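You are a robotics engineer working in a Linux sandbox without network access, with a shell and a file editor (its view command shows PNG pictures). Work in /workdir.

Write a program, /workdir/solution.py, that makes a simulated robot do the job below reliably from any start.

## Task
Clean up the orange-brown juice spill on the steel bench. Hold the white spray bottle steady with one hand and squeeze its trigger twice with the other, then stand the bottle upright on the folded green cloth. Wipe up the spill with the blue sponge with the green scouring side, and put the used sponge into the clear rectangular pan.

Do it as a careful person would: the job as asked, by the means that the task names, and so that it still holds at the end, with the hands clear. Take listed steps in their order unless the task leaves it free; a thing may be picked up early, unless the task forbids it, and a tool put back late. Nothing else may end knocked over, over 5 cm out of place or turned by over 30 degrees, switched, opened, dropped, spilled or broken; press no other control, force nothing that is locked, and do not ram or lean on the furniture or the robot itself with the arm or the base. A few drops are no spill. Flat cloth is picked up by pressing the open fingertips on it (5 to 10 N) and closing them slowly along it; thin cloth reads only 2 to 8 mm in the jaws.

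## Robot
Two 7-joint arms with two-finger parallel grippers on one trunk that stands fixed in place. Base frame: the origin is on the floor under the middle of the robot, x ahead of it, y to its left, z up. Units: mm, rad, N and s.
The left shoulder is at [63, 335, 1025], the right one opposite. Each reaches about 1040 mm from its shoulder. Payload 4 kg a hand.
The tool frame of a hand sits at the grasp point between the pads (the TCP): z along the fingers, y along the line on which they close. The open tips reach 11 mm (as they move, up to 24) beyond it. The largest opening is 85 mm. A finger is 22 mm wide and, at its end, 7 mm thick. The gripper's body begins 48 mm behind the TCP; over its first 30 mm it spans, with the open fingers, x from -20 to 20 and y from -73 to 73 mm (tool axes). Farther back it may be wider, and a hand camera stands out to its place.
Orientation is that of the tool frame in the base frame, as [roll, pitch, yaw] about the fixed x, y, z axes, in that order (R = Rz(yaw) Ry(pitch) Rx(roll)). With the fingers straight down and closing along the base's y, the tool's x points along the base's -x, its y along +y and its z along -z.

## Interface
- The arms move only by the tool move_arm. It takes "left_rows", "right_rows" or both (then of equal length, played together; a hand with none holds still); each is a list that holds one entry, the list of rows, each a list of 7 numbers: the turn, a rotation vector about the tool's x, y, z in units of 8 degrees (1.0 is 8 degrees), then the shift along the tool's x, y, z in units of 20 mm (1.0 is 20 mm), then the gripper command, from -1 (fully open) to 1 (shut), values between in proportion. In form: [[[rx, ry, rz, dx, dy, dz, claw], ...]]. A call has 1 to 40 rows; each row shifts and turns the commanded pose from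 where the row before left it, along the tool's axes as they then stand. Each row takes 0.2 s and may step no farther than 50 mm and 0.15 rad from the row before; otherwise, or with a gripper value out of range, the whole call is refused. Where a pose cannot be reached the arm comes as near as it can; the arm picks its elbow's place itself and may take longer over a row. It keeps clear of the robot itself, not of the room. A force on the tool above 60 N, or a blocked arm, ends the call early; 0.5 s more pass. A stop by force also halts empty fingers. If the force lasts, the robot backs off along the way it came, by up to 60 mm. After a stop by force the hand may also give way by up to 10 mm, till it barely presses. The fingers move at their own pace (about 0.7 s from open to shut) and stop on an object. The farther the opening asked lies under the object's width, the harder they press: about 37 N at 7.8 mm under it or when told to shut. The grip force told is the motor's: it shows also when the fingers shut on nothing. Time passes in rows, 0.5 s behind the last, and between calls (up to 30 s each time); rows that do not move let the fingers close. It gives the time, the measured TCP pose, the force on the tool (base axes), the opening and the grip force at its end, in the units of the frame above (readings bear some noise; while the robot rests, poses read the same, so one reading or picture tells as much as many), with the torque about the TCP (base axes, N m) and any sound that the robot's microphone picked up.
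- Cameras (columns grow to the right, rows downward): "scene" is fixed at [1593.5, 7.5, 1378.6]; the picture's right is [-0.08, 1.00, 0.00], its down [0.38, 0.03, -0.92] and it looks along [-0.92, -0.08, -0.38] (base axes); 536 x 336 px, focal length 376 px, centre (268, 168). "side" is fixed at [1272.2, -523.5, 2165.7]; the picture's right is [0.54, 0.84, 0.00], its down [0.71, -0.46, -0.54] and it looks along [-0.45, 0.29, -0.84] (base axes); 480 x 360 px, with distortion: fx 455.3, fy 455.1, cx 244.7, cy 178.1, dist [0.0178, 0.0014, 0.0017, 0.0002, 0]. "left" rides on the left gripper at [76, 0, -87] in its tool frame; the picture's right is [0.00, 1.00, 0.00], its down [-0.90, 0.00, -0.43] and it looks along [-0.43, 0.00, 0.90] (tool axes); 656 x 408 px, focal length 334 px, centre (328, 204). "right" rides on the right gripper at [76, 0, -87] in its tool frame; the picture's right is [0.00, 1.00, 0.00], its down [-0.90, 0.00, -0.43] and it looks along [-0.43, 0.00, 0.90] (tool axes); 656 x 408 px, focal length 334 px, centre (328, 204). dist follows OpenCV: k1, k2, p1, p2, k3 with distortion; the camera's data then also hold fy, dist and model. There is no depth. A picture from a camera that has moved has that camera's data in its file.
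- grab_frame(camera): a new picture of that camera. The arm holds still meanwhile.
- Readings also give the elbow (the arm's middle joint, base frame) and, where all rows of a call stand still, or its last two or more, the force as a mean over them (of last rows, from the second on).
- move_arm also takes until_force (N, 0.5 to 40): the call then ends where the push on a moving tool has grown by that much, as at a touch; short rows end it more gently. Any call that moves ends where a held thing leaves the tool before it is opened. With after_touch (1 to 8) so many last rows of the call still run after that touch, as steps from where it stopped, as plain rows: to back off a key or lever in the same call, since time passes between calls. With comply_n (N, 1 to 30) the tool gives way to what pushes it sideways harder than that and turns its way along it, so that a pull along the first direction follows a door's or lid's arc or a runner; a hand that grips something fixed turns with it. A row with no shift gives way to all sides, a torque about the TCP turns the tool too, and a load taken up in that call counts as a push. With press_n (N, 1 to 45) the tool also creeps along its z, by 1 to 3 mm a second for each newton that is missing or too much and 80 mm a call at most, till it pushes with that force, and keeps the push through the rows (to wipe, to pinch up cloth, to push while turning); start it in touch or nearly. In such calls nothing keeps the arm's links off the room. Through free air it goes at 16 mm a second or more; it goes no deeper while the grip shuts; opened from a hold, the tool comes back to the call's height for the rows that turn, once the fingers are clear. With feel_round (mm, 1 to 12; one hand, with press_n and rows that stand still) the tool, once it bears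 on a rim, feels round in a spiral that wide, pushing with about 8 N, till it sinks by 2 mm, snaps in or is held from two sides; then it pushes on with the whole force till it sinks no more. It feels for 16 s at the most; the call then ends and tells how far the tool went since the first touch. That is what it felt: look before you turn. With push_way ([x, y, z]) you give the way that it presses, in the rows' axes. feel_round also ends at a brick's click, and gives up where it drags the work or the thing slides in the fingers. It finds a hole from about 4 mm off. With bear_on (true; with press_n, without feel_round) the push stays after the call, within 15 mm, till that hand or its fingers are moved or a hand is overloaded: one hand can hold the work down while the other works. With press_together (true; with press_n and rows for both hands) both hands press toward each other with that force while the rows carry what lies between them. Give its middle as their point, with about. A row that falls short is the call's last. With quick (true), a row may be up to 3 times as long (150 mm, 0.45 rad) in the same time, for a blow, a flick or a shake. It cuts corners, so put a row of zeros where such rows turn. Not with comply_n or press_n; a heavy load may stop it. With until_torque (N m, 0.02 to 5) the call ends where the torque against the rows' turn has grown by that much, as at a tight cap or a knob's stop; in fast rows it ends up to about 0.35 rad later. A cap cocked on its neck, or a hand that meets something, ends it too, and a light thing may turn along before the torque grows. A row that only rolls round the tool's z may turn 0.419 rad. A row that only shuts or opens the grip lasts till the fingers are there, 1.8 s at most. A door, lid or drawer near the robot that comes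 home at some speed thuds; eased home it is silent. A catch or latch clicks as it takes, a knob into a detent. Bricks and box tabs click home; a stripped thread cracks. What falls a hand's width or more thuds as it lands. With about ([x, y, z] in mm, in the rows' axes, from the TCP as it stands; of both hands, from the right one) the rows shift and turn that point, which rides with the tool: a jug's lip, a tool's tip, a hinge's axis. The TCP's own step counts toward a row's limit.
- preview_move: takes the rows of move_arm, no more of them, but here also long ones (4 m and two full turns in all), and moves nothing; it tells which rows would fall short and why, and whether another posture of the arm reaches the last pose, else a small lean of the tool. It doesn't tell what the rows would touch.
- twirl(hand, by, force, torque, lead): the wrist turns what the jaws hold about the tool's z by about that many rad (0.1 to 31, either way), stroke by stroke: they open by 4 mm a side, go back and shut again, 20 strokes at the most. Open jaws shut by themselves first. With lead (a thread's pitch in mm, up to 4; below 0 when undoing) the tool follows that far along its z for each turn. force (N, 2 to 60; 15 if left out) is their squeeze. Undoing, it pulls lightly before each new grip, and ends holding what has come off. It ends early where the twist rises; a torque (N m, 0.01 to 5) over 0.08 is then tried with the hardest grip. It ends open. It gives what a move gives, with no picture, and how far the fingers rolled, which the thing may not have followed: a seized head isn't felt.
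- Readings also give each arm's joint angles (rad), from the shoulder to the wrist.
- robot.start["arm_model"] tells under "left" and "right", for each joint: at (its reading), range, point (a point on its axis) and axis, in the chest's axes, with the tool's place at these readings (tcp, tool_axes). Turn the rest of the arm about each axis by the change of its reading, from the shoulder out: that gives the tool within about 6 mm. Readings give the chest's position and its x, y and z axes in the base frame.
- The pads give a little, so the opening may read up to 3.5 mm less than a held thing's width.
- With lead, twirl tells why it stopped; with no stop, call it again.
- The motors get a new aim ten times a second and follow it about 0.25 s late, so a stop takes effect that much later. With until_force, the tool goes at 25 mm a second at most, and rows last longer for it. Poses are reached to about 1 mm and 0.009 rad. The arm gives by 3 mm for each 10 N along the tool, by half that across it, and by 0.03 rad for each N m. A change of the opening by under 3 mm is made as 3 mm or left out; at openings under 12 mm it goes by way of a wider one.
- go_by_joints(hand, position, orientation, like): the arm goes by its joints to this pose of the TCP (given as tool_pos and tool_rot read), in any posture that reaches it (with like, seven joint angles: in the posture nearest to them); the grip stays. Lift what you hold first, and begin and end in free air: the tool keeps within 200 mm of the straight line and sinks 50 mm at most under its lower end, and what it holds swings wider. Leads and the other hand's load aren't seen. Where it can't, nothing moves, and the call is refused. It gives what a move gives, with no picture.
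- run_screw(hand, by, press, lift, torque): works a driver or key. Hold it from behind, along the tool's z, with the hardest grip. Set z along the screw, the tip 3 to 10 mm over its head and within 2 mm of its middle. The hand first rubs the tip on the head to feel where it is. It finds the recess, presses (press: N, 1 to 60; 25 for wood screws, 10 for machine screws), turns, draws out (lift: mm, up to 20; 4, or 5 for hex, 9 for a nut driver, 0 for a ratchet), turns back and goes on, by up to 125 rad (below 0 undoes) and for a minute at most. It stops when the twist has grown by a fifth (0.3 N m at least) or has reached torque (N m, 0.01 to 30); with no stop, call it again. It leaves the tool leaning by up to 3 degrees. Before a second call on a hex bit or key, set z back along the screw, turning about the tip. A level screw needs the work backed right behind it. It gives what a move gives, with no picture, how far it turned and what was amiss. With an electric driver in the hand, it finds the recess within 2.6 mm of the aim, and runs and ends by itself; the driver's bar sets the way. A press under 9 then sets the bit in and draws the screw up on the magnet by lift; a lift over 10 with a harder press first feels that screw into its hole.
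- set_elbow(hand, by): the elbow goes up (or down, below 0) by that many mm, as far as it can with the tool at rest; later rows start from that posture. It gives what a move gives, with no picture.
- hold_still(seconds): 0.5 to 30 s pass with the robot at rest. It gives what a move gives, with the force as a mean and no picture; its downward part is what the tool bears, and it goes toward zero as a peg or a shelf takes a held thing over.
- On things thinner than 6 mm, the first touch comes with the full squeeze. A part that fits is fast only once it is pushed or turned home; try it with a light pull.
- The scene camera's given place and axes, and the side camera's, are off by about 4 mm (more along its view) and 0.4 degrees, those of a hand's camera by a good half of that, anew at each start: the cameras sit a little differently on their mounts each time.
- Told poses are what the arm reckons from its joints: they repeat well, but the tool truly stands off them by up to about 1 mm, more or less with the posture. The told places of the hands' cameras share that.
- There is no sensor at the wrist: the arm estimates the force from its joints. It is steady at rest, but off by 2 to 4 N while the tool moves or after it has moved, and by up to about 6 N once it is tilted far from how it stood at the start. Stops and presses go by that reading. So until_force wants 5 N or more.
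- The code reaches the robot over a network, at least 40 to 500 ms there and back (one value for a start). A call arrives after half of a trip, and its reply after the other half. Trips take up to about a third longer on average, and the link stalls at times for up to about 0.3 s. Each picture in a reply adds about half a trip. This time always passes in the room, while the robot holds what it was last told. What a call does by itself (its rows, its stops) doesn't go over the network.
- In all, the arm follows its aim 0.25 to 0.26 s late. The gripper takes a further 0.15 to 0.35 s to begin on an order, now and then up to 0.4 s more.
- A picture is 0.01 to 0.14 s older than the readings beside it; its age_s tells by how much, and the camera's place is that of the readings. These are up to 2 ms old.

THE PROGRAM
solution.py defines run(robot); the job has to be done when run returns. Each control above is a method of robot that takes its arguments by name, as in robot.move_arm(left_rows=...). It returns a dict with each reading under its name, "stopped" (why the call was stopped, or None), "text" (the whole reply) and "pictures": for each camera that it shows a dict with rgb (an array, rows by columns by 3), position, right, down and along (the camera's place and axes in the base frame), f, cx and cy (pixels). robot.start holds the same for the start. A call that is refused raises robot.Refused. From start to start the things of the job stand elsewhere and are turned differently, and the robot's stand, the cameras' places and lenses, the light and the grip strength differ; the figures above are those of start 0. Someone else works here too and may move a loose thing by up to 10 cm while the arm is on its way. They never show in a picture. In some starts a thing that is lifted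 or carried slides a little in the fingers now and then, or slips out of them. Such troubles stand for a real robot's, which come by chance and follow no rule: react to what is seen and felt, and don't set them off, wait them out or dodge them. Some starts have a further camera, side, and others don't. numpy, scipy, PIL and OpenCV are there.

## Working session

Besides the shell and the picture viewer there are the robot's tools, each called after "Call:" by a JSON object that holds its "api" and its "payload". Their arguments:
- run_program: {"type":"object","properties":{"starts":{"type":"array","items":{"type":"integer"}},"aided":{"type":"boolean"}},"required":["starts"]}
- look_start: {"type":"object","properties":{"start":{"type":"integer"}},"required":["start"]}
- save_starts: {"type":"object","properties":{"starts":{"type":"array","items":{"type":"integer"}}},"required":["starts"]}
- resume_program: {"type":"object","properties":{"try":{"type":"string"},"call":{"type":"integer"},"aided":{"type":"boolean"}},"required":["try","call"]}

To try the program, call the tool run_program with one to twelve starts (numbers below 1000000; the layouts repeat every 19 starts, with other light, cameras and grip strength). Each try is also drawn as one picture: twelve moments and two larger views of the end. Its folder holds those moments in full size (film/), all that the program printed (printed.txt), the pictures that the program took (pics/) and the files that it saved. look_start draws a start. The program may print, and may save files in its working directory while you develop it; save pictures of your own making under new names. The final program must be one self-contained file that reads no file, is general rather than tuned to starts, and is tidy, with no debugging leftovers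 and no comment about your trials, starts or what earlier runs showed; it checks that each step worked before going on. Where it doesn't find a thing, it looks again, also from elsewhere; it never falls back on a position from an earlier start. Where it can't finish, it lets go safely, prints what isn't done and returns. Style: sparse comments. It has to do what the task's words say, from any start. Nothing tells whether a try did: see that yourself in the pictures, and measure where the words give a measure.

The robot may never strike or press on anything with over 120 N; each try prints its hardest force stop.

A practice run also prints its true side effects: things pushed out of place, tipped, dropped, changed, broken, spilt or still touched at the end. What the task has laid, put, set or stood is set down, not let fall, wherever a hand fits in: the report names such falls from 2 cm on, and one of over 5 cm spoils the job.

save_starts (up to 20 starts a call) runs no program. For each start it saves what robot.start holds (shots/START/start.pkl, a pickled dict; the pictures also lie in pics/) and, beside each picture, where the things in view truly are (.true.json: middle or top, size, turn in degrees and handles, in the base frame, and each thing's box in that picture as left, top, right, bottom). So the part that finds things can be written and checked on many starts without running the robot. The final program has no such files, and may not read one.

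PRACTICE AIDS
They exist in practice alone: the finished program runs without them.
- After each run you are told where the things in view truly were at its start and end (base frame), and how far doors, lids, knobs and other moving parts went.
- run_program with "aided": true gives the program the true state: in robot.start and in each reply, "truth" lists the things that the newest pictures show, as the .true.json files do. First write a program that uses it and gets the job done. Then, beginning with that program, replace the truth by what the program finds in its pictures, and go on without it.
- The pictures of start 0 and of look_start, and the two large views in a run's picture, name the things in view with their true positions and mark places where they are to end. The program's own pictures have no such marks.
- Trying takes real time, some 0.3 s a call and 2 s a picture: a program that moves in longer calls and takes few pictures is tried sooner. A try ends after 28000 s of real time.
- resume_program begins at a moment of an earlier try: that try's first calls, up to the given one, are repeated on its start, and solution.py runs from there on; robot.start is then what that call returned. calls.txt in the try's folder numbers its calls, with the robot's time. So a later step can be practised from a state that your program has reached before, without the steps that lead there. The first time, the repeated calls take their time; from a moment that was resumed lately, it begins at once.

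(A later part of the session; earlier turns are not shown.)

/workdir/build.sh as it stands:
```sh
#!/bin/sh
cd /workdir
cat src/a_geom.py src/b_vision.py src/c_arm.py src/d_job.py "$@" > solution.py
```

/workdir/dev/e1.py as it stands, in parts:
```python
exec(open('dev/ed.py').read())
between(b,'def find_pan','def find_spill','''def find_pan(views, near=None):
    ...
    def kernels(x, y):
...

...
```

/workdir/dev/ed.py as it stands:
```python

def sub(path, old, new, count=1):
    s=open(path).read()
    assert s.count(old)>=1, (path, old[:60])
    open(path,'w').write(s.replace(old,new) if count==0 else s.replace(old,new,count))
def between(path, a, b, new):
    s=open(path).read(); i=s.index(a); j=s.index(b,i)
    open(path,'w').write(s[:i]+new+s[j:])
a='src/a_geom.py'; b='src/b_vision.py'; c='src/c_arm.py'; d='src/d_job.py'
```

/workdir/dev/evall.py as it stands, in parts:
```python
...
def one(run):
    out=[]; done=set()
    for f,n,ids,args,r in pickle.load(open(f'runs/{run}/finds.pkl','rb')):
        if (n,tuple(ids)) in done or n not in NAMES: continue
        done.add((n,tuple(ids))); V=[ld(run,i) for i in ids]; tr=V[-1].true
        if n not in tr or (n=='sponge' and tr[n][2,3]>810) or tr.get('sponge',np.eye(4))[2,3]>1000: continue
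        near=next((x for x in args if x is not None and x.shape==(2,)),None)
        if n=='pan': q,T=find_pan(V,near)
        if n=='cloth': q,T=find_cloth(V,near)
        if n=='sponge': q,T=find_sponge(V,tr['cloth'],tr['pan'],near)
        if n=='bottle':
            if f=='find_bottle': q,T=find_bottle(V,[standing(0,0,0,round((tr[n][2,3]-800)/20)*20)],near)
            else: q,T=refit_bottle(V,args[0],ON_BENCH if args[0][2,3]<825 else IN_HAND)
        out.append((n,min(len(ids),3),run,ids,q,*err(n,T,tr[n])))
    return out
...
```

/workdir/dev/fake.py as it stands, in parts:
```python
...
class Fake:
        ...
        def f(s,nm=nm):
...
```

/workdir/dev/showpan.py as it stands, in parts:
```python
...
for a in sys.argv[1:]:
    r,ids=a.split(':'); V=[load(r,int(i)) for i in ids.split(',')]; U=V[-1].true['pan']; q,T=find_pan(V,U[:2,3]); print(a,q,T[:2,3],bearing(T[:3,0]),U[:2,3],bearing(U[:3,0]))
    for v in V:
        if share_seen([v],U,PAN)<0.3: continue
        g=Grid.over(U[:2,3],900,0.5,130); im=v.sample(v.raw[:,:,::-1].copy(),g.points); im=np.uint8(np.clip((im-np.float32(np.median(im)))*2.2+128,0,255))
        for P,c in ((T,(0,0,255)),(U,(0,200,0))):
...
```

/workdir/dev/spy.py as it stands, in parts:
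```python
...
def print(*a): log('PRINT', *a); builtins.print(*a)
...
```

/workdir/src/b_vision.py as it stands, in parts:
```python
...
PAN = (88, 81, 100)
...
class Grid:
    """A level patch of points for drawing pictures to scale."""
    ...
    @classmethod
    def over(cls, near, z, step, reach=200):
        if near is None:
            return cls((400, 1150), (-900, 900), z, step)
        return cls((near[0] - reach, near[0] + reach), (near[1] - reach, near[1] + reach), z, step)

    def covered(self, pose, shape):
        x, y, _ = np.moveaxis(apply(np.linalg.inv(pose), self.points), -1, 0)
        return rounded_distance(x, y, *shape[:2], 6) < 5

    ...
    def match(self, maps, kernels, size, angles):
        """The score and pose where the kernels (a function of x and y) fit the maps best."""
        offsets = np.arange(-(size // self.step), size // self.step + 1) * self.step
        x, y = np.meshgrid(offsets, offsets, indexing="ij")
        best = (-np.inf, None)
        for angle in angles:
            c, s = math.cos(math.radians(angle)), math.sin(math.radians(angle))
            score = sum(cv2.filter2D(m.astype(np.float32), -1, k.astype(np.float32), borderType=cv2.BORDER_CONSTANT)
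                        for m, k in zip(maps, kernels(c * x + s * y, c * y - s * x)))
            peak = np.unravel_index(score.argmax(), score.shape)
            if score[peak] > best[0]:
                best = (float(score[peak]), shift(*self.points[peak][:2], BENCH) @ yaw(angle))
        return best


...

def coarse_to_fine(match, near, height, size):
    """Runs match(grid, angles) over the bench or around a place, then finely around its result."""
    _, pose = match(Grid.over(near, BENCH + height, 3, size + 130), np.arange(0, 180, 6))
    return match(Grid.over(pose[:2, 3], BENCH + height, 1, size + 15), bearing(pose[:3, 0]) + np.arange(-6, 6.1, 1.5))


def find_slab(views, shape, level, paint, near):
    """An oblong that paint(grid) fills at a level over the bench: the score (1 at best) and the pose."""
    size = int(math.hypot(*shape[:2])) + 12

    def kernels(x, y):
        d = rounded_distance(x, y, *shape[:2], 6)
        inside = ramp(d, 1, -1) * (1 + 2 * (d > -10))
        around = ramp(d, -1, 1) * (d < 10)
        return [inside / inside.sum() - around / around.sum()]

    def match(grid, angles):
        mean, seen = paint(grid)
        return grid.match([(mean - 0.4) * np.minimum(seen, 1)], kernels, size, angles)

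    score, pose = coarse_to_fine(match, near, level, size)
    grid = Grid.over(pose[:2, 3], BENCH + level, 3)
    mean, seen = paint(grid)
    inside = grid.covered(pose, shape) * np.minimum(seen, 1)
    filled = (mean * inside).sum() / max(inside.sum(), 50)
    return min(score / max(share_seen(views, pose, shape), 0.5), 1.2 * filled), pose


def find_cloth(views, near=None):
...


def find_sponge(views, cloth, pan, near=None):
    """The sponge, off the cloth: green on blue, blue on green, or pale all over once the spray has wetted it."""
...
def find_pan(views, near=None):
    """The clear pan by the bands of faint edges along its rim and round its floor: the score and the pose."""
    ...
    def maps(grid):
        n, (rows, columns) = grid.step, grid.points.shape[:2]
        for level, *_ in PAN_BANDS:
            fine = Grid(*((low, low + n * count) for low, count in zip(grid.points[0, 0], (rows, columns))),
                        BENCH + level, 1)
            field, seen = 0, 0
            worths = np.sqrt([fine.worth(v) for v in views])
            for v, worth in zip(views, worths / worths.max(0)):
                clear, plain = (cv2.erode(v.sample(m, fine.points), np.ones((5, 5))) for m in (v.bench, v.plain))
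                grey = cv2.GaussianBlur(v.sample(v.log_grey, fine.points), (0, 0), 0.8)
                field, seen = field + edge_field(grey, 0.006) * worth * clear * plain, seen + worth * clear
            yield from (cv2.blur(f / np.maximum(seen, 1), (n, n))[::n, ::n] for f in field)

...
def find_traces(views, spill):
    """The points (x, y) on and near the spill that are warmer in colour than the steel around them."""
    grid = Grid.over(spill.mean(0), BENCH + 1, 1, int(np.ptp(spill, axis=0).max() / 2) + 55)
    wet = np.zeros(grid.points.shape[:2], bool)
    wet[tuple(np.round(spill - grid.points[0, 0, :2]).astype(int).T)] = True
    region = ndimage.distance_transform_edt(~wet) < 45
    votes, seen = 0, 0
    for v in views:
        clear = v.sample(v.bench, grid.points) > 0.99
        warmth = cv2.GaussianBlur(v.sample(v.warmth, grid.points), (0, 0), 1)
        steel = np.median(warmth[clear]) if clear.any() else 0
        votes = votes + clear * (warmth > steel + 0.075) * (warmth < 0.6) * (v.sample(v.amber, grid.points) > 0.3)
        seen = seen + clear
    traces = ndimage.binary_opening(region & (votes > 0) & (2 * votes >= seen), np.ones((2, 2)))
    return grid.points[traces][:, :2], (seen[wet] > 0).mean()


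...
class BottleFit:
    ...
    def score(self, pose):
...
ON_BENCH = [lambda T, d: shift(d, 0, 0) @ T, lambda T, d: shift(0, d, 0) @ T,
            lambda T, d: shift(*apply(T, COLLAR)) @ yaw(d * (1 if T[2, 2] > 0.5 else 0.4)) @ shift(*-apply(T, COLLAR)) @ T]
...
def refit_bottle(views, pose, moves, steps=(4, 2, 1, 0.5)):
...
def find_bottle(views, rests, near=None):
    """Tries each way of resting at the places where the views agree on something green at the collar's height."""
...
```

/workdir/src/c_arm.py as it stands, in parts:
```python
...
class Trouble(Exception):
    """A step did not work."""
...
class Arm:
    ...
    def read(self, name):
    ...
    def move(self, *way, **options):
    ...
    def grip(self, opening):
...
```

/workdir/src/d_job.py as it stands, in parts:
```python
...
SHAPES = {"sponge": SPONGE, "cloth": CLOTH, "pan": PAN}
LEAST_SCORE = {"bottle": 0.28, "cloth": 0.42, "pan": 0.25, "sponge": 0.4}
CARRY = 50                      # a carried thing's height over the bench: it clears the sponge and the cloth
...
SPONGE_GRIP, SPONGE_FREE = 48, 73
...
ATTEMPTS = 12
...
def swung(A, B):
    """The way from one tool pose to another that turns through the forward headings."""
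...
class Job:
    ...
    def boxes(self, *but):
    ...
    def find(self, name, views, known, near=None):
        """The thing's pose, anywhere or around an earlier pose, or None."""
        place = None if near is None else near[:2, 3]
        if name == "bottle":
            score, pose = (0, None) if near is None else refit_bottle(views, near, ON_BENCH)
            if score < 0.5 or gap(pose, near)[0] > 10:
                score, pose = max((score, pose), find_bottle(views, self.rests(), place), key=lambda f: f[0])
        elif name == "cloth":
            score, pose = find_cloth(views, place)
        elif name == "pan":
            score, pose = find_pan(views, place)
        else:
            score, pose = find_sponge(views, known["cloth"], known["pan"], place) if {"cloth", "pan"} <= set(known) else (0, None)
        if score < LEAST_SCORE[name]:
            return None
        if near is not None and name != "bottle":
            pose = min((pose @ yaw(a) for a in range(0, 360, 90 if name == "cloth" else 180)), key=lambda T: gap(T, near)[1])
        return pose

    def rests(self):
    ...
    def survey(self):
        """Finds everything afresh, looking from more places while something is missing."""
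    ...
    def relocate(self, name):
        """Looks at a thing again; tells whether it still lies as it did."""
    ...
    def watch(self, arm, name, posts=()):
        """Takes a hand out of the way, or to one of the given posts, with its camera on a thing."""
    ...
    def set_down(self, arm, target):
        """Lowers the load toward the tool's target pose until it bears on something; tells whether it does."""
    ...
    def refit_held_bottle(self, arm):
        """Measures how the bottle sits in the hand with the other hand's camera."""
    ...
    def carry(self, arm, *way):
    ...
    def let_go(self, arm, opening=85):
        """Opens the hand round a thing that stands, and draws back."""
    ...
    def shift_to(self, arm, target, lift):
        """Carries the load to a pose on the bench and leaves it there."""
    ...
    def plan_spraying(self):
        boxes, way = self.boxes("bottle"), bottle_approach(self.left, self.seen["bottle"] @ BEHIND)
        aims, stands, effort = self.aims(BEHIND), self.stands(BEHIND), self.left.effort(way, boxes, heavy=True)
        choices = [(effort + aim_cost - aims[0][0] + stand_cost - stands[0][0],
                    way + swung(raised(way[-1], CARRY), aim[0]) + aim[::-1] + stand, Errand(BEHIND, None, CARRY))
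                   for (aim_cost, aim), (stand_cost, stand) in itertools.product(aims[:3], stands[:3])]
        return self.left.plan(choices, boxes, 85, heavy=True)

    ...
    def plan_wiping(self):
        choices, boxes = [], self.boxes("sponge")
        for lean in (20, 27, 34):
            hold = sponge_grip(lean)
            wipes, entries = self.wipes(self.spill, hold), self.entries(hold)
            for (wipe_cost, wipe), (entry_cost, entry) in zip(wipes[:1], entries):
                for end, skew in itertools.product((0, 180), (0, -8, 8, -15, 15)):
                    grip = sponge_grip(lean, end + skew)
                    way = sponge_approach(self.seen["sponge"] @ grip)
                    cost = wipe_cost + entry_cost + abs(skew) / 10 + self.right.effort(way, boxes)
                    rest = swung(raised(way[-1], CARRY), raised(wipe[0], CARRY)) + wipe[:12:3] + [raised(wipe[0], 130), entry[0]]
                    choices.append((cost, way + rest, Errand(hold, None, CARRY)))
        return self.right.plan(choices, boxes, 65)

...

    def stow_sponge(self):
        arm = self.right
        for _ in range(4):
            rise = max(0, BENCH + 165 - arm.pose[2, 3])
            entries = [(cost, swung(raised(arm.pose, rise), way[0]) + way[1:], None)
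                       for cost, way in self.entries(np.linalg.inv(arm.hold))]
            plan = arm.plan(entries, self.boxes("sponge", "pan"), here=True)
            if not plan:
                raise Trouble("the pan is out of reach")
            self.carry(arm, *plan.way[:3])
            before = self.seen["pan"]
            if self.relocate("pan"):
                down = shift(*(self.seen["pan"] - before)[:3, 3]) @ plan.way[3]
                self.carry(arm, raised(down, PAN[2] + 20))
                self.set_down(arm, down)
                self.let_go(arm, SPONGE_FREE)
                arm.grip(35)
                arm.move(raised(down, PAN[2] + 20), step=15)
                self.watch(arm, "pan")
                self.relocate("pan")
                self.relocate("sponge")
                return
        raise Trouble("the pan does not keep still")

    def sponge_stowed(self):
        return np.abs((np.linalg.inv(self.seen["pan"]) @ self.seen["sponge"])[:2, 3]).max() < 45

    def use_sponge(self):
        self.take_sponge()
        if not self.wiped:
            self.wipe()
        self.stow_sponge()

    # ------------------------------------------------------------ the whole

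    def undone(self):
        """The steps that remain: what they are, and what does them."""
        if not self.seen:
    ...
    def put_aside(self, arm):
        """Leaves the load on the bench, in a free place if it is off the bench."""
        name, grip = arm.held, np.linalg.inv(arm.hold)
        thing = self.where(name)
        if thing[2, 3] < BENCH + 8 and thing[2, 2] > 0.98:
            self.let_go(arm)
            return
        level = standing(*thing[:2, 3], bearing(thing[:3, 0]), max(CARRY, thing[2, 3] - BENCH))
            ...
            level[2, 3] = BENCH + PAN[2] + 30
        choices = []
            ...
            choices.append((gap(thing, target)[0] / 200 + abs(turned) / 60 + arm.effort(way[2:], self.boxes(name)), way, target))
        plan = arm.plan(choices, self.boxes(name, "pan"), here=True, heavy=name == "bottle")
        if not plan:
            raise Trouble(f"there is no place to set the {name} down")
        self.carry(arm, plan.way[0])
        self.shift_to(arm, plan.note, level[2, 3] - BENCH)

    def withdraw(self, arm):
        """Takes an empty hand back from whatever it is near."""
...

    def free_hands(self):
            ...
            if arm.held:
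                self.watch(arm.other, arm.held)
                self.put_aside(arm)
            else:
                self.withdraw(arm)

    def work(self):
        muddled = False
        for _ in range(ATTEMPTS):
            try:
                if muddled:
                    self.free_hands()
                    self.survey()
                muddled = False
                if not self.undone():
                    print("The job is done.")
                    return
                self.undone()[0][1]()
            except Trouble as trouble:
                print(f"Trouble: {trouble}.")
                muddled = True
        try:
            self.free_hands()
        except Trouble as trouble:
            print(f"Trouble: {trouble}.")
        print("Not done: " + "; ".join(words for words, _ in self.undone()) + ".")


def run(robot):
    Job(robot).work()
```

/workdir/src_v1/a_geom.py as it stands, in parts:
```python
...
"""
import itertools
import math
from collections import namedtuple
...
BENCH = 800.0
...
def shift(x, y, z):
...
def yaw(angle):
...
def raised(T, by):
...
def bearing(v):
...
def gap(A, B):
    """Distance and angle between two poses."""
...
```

View /workdir/dev/m1.png

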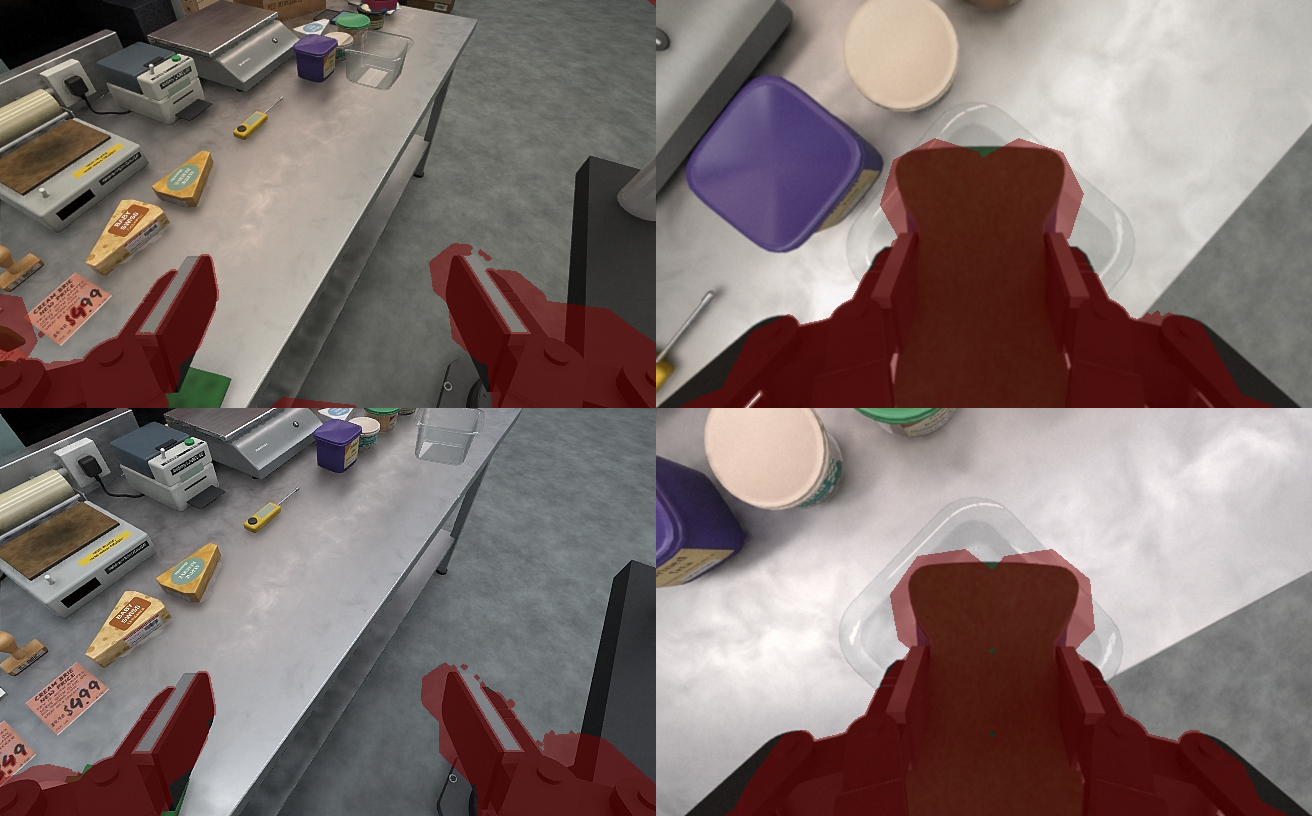

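```bash
cd /workdir && cat > dev/t.py <<'E'
exec(open('dev/ed.py').read())
sub(b,'''            return cls((400, 1150), (-900, 900), z, step)''','''            return cls((400, 1200), (-950, 950), z, step)''')
sub(b,'''        offsets = np.arange(-(size // self.step), size // self.step + 1) * self.step
        x, y = np.meshgrid(offsets, offsets, indexing="ij")
''','''        n = size // self.step
        x, y = np.mgrid[-n:n + 1, -n:n + 1] * self.step
''')
sub(b,'''            score = sum(cv2.filter2D(m.astype(np.float32), -1, k.astype(np.float32), borderType=cv2.BORDER_CONSTANT)
                        for m, k in zip(maps, kernels(c * x + s * y, c * y - s * x)))
            peak = np.unravel_index(score.argmax(), score.shape)
            if score[peak] > best[0]:
                best = (float(score[peak]), shift(*self.points[peak][:2], BENCH) @ yaw(angle))
''','''            score = sum(cv2.matchTemplate(np.float32(m), np.float32(k), cv2.TM_CCORR)
                        for m, k in zip(maps, kernels(c * x + s * y, c * y - s * x)))
            i, j = np.unravel_index(score.argmax(), score.shape)
            if score[i, j] > best[0]:
                best = (float(score[i, j]), shift(*self.points[i + n, j + n, :2], BENCH) @ yaw(angle))
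''')
E
python dev/t.py && time python dev/evall.py pan 017 018
```

```text
('pan', 2) 15 15 q [0.1, 0.14, 0.2] e [ 1.4  3.8 11. ] a [0.  1.5 1.5]
       017_start2 [35, 36] q0.10 e11.0 a2
('pan', 3) 18 18 q [0.24, 0.28, 0.36] e [2.  3.3 3.6] a [0.2 1.5 1.5]
real	0m37.403s
user	1m0.373s
sys	0m6.726s
```

```bash
cd /workdir && cat > dev/t.py <<'E'
exec(open('dev/ed.py').read())
sub(b,"np.maximum(seen, 1), (n, n))","np.maximum(seen, FLOOR), (n, n))")
E
python dev/t.py; for f in 0.5 0.25 0.1; do sed -i "s/np.maximum(seen, [A-Z0-9.]*), (n, n))/np.maximum(seen, $f), (n, n))/" src/b_vision.py; echo $f; python dev/evall.py pan 017 018; done
```

```text
0.5
('pan', 2) 15 15 q [0.13, 0.15, 0.23] e [2.  6.4 9.1] a [ 0.   1.5 88.5]
       017_start2 [35, 36] q0.13 e9.1 a2
       017_start4 [55, 56] q0.13 e8.1 a88
('pan', 3) 18 18 q [0.24, 0.28, 0.36] e [2.  3.3 3.6] a [0.2 1.5 1.5]
0.25
('pan', 2) 15 15 q [0.16, 0.19, 0.27] e [2.  6.4 8.2] a [ 0.   1.5 88.5]
       017_start2 [35, 36] q0.18 e8.2 a2
       017_start4 [55, 56] q0.16 e8.1 a88
('pan', 3) 18 18 q [0.24, 0.28, 0.36] e [2.  3.3 3.6] a [0.5 1.5 1.5]
0.1
('pan', 2) 15 15 q [0.22, 0.24, 0.3] e [2.2 5.9 8.2] a [ 0.   1.5 88.5]
       017_start2 [35, 36] q0.28 e8.2 a2
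       017_start4 [55, 56] q0.22 e7.2 a88
('pan', 3) 18 18 q [0.24, 0.28, 0.36] e [2.  3.3 3.6] a [0.5 1.5 1.5]
```

```bash
cd /workdir && sed -i "s/np.maximum(seen, [A-Z0-9.]*), (n, n))/np.maximum(seen, 0.5), (n, n))/" src/b_vision.py && cat > dev/t.py <<'E'
exec(open('dev/ed.py').read())
between(b,"def coarse_to_fine(","def find_slab(",'''def coarse_to_fine(match, near, height, size):
    """Runs match(grid, angles) over the bench or around an earlier pose, then finely; a close call keeps that pose."""
    def fine(pose):
        return match(Grid.over(pose, BENCH + height, 1, size + 12), bearing(pose[:3, 0]) + np.arange(-6, 6.1, 1.5))

    found = fine(match(Grid.over(near, BENCH + height, 3, size + 130), np.arange(0, 180, 6))[1])
    kept = found if near is None else fine(near)
    return kept if kept[0] > 0.85 * found[0] else found


''')
between(b,"    def over(cls","    def covered(",'''    def over(cls, near, z, step, reach=200):
        """The grid around a pose, or over the whole bench."""
        if near is None:
            return cls((400, 1200), (-950, 950), z, step)
        return cls(*((middle - reach, middle + reach) for middle in near[:2, 3]), z, step)

''')
sub(b,"Grid.over(pose[:2, 3], BENCH + level, 3)","Grid.over(pose, BENCH + level, 3)")
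sub(b,"Grid.over(spill.mean(0), BENCH + 1","Grid.over(shift(*spill.mean(0), 0), BENCH + 1")
between(d,"        place = None if near is None else near[:2, 3]","        if score < LEAST_SCORE[name]:",'''        if name == "bottle":
            score, pose = (0, None) if near is None else refit_bottle(views, near, ON_BENCH)
            if score < 0.5 or gap(pose, near)[0] > 10:
                score, pose = max((score, pose), find_bottle(views, self.rests(), near), key=lambda f: f[0])
        elif name == "cloth":
            score, pose = find_cloth(views, near)
        elif name == "pan":
            score, pose = find_pan(views, near)
        elif "cloth" in known and "pan" in known:
            score, pose = find_sponge(views, known["cloth"], known["pan"], near)
        else:
            return None
''')
sub(d,'"pan": 0.25, "sponge": 0.4}','"pan": 0.17, "sponge": 0.52}')
between(d,"    def stow_sponge(self):","    def sponge_stowed(",'''    def stow_sponge(self):
        arm = self.right
        for _ in range(4):
            rise = max(0, BENCH + 165 - arm.pose[2, 3])
            entries = [(cost, swung(raised(arm.pose, rise), way[0]) + way[1:], None)
                       for cost, way in self.entries(np.linalg.inv(arm.hold))]
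            plan = arm.plan(entries, self.boxes("sponge", "pan"), here=True)
            if not plan:
                raise Trouble("the pan is out of reach")
            self.carry(arm, *plan.way[:3])
            before = self.seen["pan"]
            x, y = before[:2, 3]
            self.watch(self.left, "pan", [(x - 80, y + 360, 1130), (x - 120, y + 450, 1180), (560, y + 550, 1200)])
            if self.relocate("pan"):
                self.leave_in_pan(arm, shift(*(self.seen["pan"] - before)[:3, 3]) @ plan.way[3])
                self.watch(arm, "pan")
                self.relocate("pan")
                self.relocate("sponge")
                return
        raise Trouble("the pan does not keep still")

    def leave_in_pan(self, arm, down):
        """Sets the sponge on the pan's floor, and feels over it that it has not come along with the fingers."""
        self.carry(arm, raised(down, PAN[2] + 20))
        for opening in (SPONGE_FREE, 79, 85):
            self.set_down(arm, down)
            if arm.pose[2, 3] > down[2, 3] + 15:
                raise Trouble("the sponge did not reach the pan's floor")
            self.let_go(arm, opening)
            arm.grip(SPONGE_GRIP)
            if arm.read("grasp_force") < 1.5:
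                arm.move(raised(down, PAN[2] + 20), step=15)
                return
            arm.held, arm.width = "sponge", arm.opening
        raise Trouble("the sponge clings to the fingers")

''')
sub(d,"return self.right.plan(choices, boxes, 65)","return self.right.plan(choices, boxes, SPONGE_FREE)")
between(d,"        plan = arm.plan(choices, self.boxes(name, \"pan\")","    def withdraw(",'''        plan = arm.plan(choices, self.boxes(name, "pan"), here=True, heavy=name == "bottle")
        self.carry(arm, level @ grip)
        self.shift_to(arm, plan.note if plan else raised(level, BENCH - level[2, 3]), level[2, 3] - BENCH)

''')
sub(d,'''                self.watch(arm.other, arm.held)
                self.put_aside(arm)
''','''                with contextlib.suppress(Trouble):
                    self.watch(arm.other, arm.held)
                    if arm.held == "bottle":
                        self.refit_held_bottle(arm)
                self.put_aside(arm)
''')
between(d,"    def work(self):","def run(robot):",'''    def work(self):
        muddled = False
        for _ in range(ATTEMPTS):
            try:
                if muddled:
                    self.free_hands()
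                    self.survey()
                    muddled = False
                for _, step in self.undone()[:1]:
                    step()
                if not self.undone():
                    print("The job is done.")
                    return
            except Trouble as trouble:
                print(f"Trouble: {trouble}.")
                muddled = True
        try:
            self.free_hands()
        except Trouble as trouble:
            print(f"Trouble: {trouble}.")
        print(f"Not done: {'; '.join(words for words, _ in self.undone()) or 'the last check'}.")


''')
sub(a,"import itertools\n","import contextlib\nimport itertools\n")
sub(d,'''        choices = [(effort + aim_cost''','''        if not aims or not stands:
            raise Trouble(f"the {'cloth' if aims else 'spill'} is out of reach")
        choices = [(effort + aim_cost''')
sub('dev/evall.py',"near=next((x for x in args if x is not None and x.shape==(2,)),None)","near=next((x for x in args if x is not None and x.shape==(2,)),None); near=None if near is None else tr[n]@shift(2,2,0)")
sub('dev/showpan.py',"find_pan(V,U[:2,3])","find_pan(V,U)"); sub('dev/showpan.py',"Grid.over(U[:2,3]","Grid.over(U")
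E
python dev/t.py && python dev/evall.py pan,cloth,sponge 017 018 && python dev/fake.py $(seq 0 18)
```

```text
('cloth', 1) 10 10 q [0.78, 0.79, 0.82] e [2.1 3.7 5.4] a [0. 0. 0.]
('cloth', 2) 10 10 q [0.69, 0.7, 0.72] e [2.  3.6 4.2] a [0.8 1.5 1.5]
('cloth', 3) 18 18 q [0.63, 0.68, 0.75] e [2.2 6.4 6.4] a [1.  1.7 2.5]
('pan', 2) 15 15 q [0.13, 0.15, 0.23] e [1.7 3.9 9.1] a [0.  1.5 1.5]
       017_start2 [35, 36] q0.13 e9.1 a2
('pan', 3) 18 18 q [0.24, 0.28, 0.36] e [2.  3.3 3.6] a [0.2 1.5 1.5]
('sponge', 2) 37 36 q [0.55, 0.78, 0.89] e [1.2 4.2 9.4] a [0. 0. 3.]
       017_start10 [35, 36] q0.01 e147.4 a9
       017_start8 [37, 38] q0.55 e9.4 a3
('sponge', 3) 15 12 q [0.67, 0.73, 0.78] e [1.7 2.2 4.2] a [0.6 0.8 0.9]
       017_start10 [37, 38, 39, 40] q0.00 e646.3 a6
       017_start10 [37, 38, 39, 40, 41, 42] q0.45 e456.0 a22
       017_start8 [33, 34, 35, 36] q0.43 e459.3 a84
0/None b(619,17,-106) s(662,171,172) c(713,416,-141) p(672,-497,-33) cpu3 t148  
      s1.2; l takes bottle h-106; put bottle [713. 416. 818.] -45; skew-0 cant-0 lean34; r takes sponge h-8; put sponge [ 672.  -497.   806.4] 20
1/None b(676,152,-88) s(659,-231,-96) c(772,398,176) p(749,-454,-111) cpu3 t145  
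      s1.3; l takes bottle h-88; put bottle [772. 398. 818.] -45; skew0 cant0 lean34; r takes sponge h84; put sponge [ 749.  -454.   806.4] 20
2/None b(650,-54,65) s(834,-35,109) c(680,477,105) p(763,-458,-180) cpu11 t207  
      s-; t1.2; r takes bottle h65; put bottle [725.2  60.2 797.5] 45; s4.4; l takes bottle h45; put bottle [680. 477. 818.] -30; skew-10 cant-0 lean45; l takes sponge h-61; put sponge [685.2 -19.8 798. ] -30; skew-0 cant-0 lean34; r takes sponge h-30; put sponge [ 763.  -458.   806.4] -50
3/None b(649,229,6) s(704,71,157) c(671,434,-165) p(749,-336,-88) cpu7 t187  
      s-; t2.8; r takes bottle h6; put bottle [649. 229. 798.] 30; s4.4; l takes bottle h30; put bottle [671. 434. 818.] -45; skew-0 cant-0 lean34; r takes sponge h-23; put sponge [ 749.  -336.   806.4] 40
4/None b(628,-21,120) s(794,29,98) c(693,552,119) p(702,-556,-165) cpu13 t243  
      s-; t6.8; l takes bottle h-60; put bottle [628. -21. 798.] 90; s-; t1.6; r takes bottle h90; put bottle [681.5 105.1 798. ] 45; s5.1; l takes bottle h45; put bottle [693. 552. 818.] -30; skew-10 cant-0 lean45; l takes sponge h-72; put sponge [681.5  65.1 798. ] -0; skew-0 cant-0 lean34; r takes sponge h-0
5/None b(732,436,128) s(654,169,122) c(687,639,80) p(685,-480,36) cpu13 t245  
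      s-; t6.3; l takes bottle h-52; put bottle [679.4  -2.7 798. ] 90; s-; t1.6; r takes bottle h90; put bottle [719.4  37.3 798. ] 15; s3.2; l takes bottle h15; put bottle [687. 639. 818.] -30; skew-0 cant-0 lean25; l takes sponge h-58; put sponge [679.4 117.3 798. ] 30; skew0 cant-0 lean20; r takes sponge h30
6/None b(656,220,150) s(720,-81,-108) c(725,437,101) p(743,-568,-72) cpu8 t222  
      s-; t11.2; l takes bottle h-30; put bottle [679.7  99.5 798. ] 90; s-; t1.3; r takes bottle h90; put bottle [679.7 179.5 798. ] 60; s4.5; l takes bottle h60; put bottle [725. 437. 818.] -45; skew0 cant0 lean34; r takes sponge h72; put sponge [ 743.  -568.   806.4] -20
7/None b(669,151,-106) s(788,-56,-145) c(723,428,-139) p(694,-447,177) cpu4 t164  
      s-; t1.5; r takes bottle h74; put bottle [679.7  62.3 798. ] -90; s0.7; l takes bottle h-90; put bottle [723. 428. 818.] -45; skew0 cant0 lean27; r takes sponge h35; put sponge [ 694.  -447.   806.4] -50
8/None b(586,164,-6) s(757,-74,-103) c(684,352,89) p(643,-420,-72) cpu6 t199  
      s-; t2.5; r takes bottle h-6; put bottle [628.2 176.5 798. ] 30; s4.7; l takes bottle h30; put bottle [684. 352. 818.] -45; skew0 cant0 lean34; r takes sponge h77; put sponge [ 643.  -420.   810.4] -20
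9/None b(590,172,21) s(621,-8,117) c(657,541,53) p(650,-383,-108) cpu8 t191  
      s-; t1.5; r takes bottle h21; put bottle [629.7 189.3 798. ] 30; s4.7; l takes bottle h30; put bottle [657. 541. 818.] -45; skew8 cant0 lean20; r takes sponge h109; put sponge [ 650.  -383.   798.2] 20
10/None b(905,-2,67) s(709,83,147) c(735,324,-89) p(731,-378,118) cpu5 t196  
      s-; t13.2SLIDE; r takes bottle h67; put bottle [781.  -58.  796.7] 0; s2.9; l takes bottle h0; put bottle [735. 324. 818.] -45; skew-15 cant-0 lean34; r takes sponge h-18; put sponge [ 731.  -378.   806.4] -10
11/None b(624,105,-57) s(770,5,136) c(667,572,-161) p(720,-409,91) cpu3 t157  
      s2.8; l takes bottle h-57; put bottle [667. 572. 818.] -45; skew-15 cant-0 lean34; r takes sponge h-29; put sponge [ 720.  -409.   806.4] -40
12/None b(727,185,116) s(755,51,148) c(739,473,-22) p(653,-509,-107) cpu8 t216  
      s-; t5.2; l takes bottle h-64; put bottle [630.  130.  797.5] 90; s-; t1.3; r takes bottle h90; put bottle [670. 170. 798.] 60; s5.1; l takes bottle h60; put bottle [739. 473. 818.] -45; skew-15 cant-0 lean34; r takes sponge h-17; put sponge [ 653.  -509.   806.4] 20
13/None b(683,76,-19) s(626,-132,-132) c(712,431,-9) p(663,-397,25) cpu4 t153  
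      s5.9; l takes bottle h-19; put bottle [712. 431. 818.] -45; skew-0 cant-0 lean34; r takes sponge h48; put sponge [ 663.  -397.   806.4] -30
14/None b(690,60,-58) s(831,124,-107) c(752,441,-166) p(719,-328,5) cpu7 t178  
      s1.4; l takes bottle h-58; put bottle [752. 441. 818.] -45; skew18 cant0 lean45; r takes sponge h55; put sponge [689.  72. 798.] 60; skew0 cant0 lean34; r takes sponge h60; put sponge [ 719.  -328.   806.4] -50
15/None b(698,-25,32) s(629,-174,180) c(662,345,107) p(759,-346,-9) cpu3 t162  
      s4.0; l takes bottle h32; put bottle [662. 345. 818.] -45; skew-0 cant-0 lean34; r takes sponge h0; put sponge [ 759.  -346.   806.4] 40
16/None b(610,162,158) s(734,8,164) c(653,515,22) p(672,-438,29) cpu4 t185  
      s-; t5.3; r takes bottle h-22; put bottle [610. 162. 798.] -90; s0.7; l takes bottle h-90; put bottle [653. 515. 818.] -45; skew-0 cant-0 lean34; r takes sponge h-16; put sponge [ 672.  -438.   810.4] -20
17/None b(750,147,-154) s(863,-15,-114) c(706,317,-4) p(767,-427,-89) cpu4 t172  
      s-; t5.1; r takes bottle h26; put bottle [728.  50. 798.] -90; s1.1; l takes bottle h-90; put bottle [706. 317. 818.] -60; skew15 cant0 lean34; r takes sponge h51; put sponge [ 767.  -427.   806.4] -40
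18/None b(702,43,-109) s(711,-89,-165) c(673,318,-112) p(718,-555,148) cpu3 t165  
      s-; t0.9; r takes bottle h71; put bottle [688.  50. 798.] -90; s0.9; l takes bottle h-90; put bottle [673. 318. 818.] -60; skew-0 cant-0 lean34; r takes sponge h15; put sponge [ 718.  -555.   806.4] 20
19 of 19
```

```bash
cd /workdir && ./build.sh dev/spy.py && python -c "import ast;ast.parse(open('solution.py').read())"
```

```text
(no output)
```

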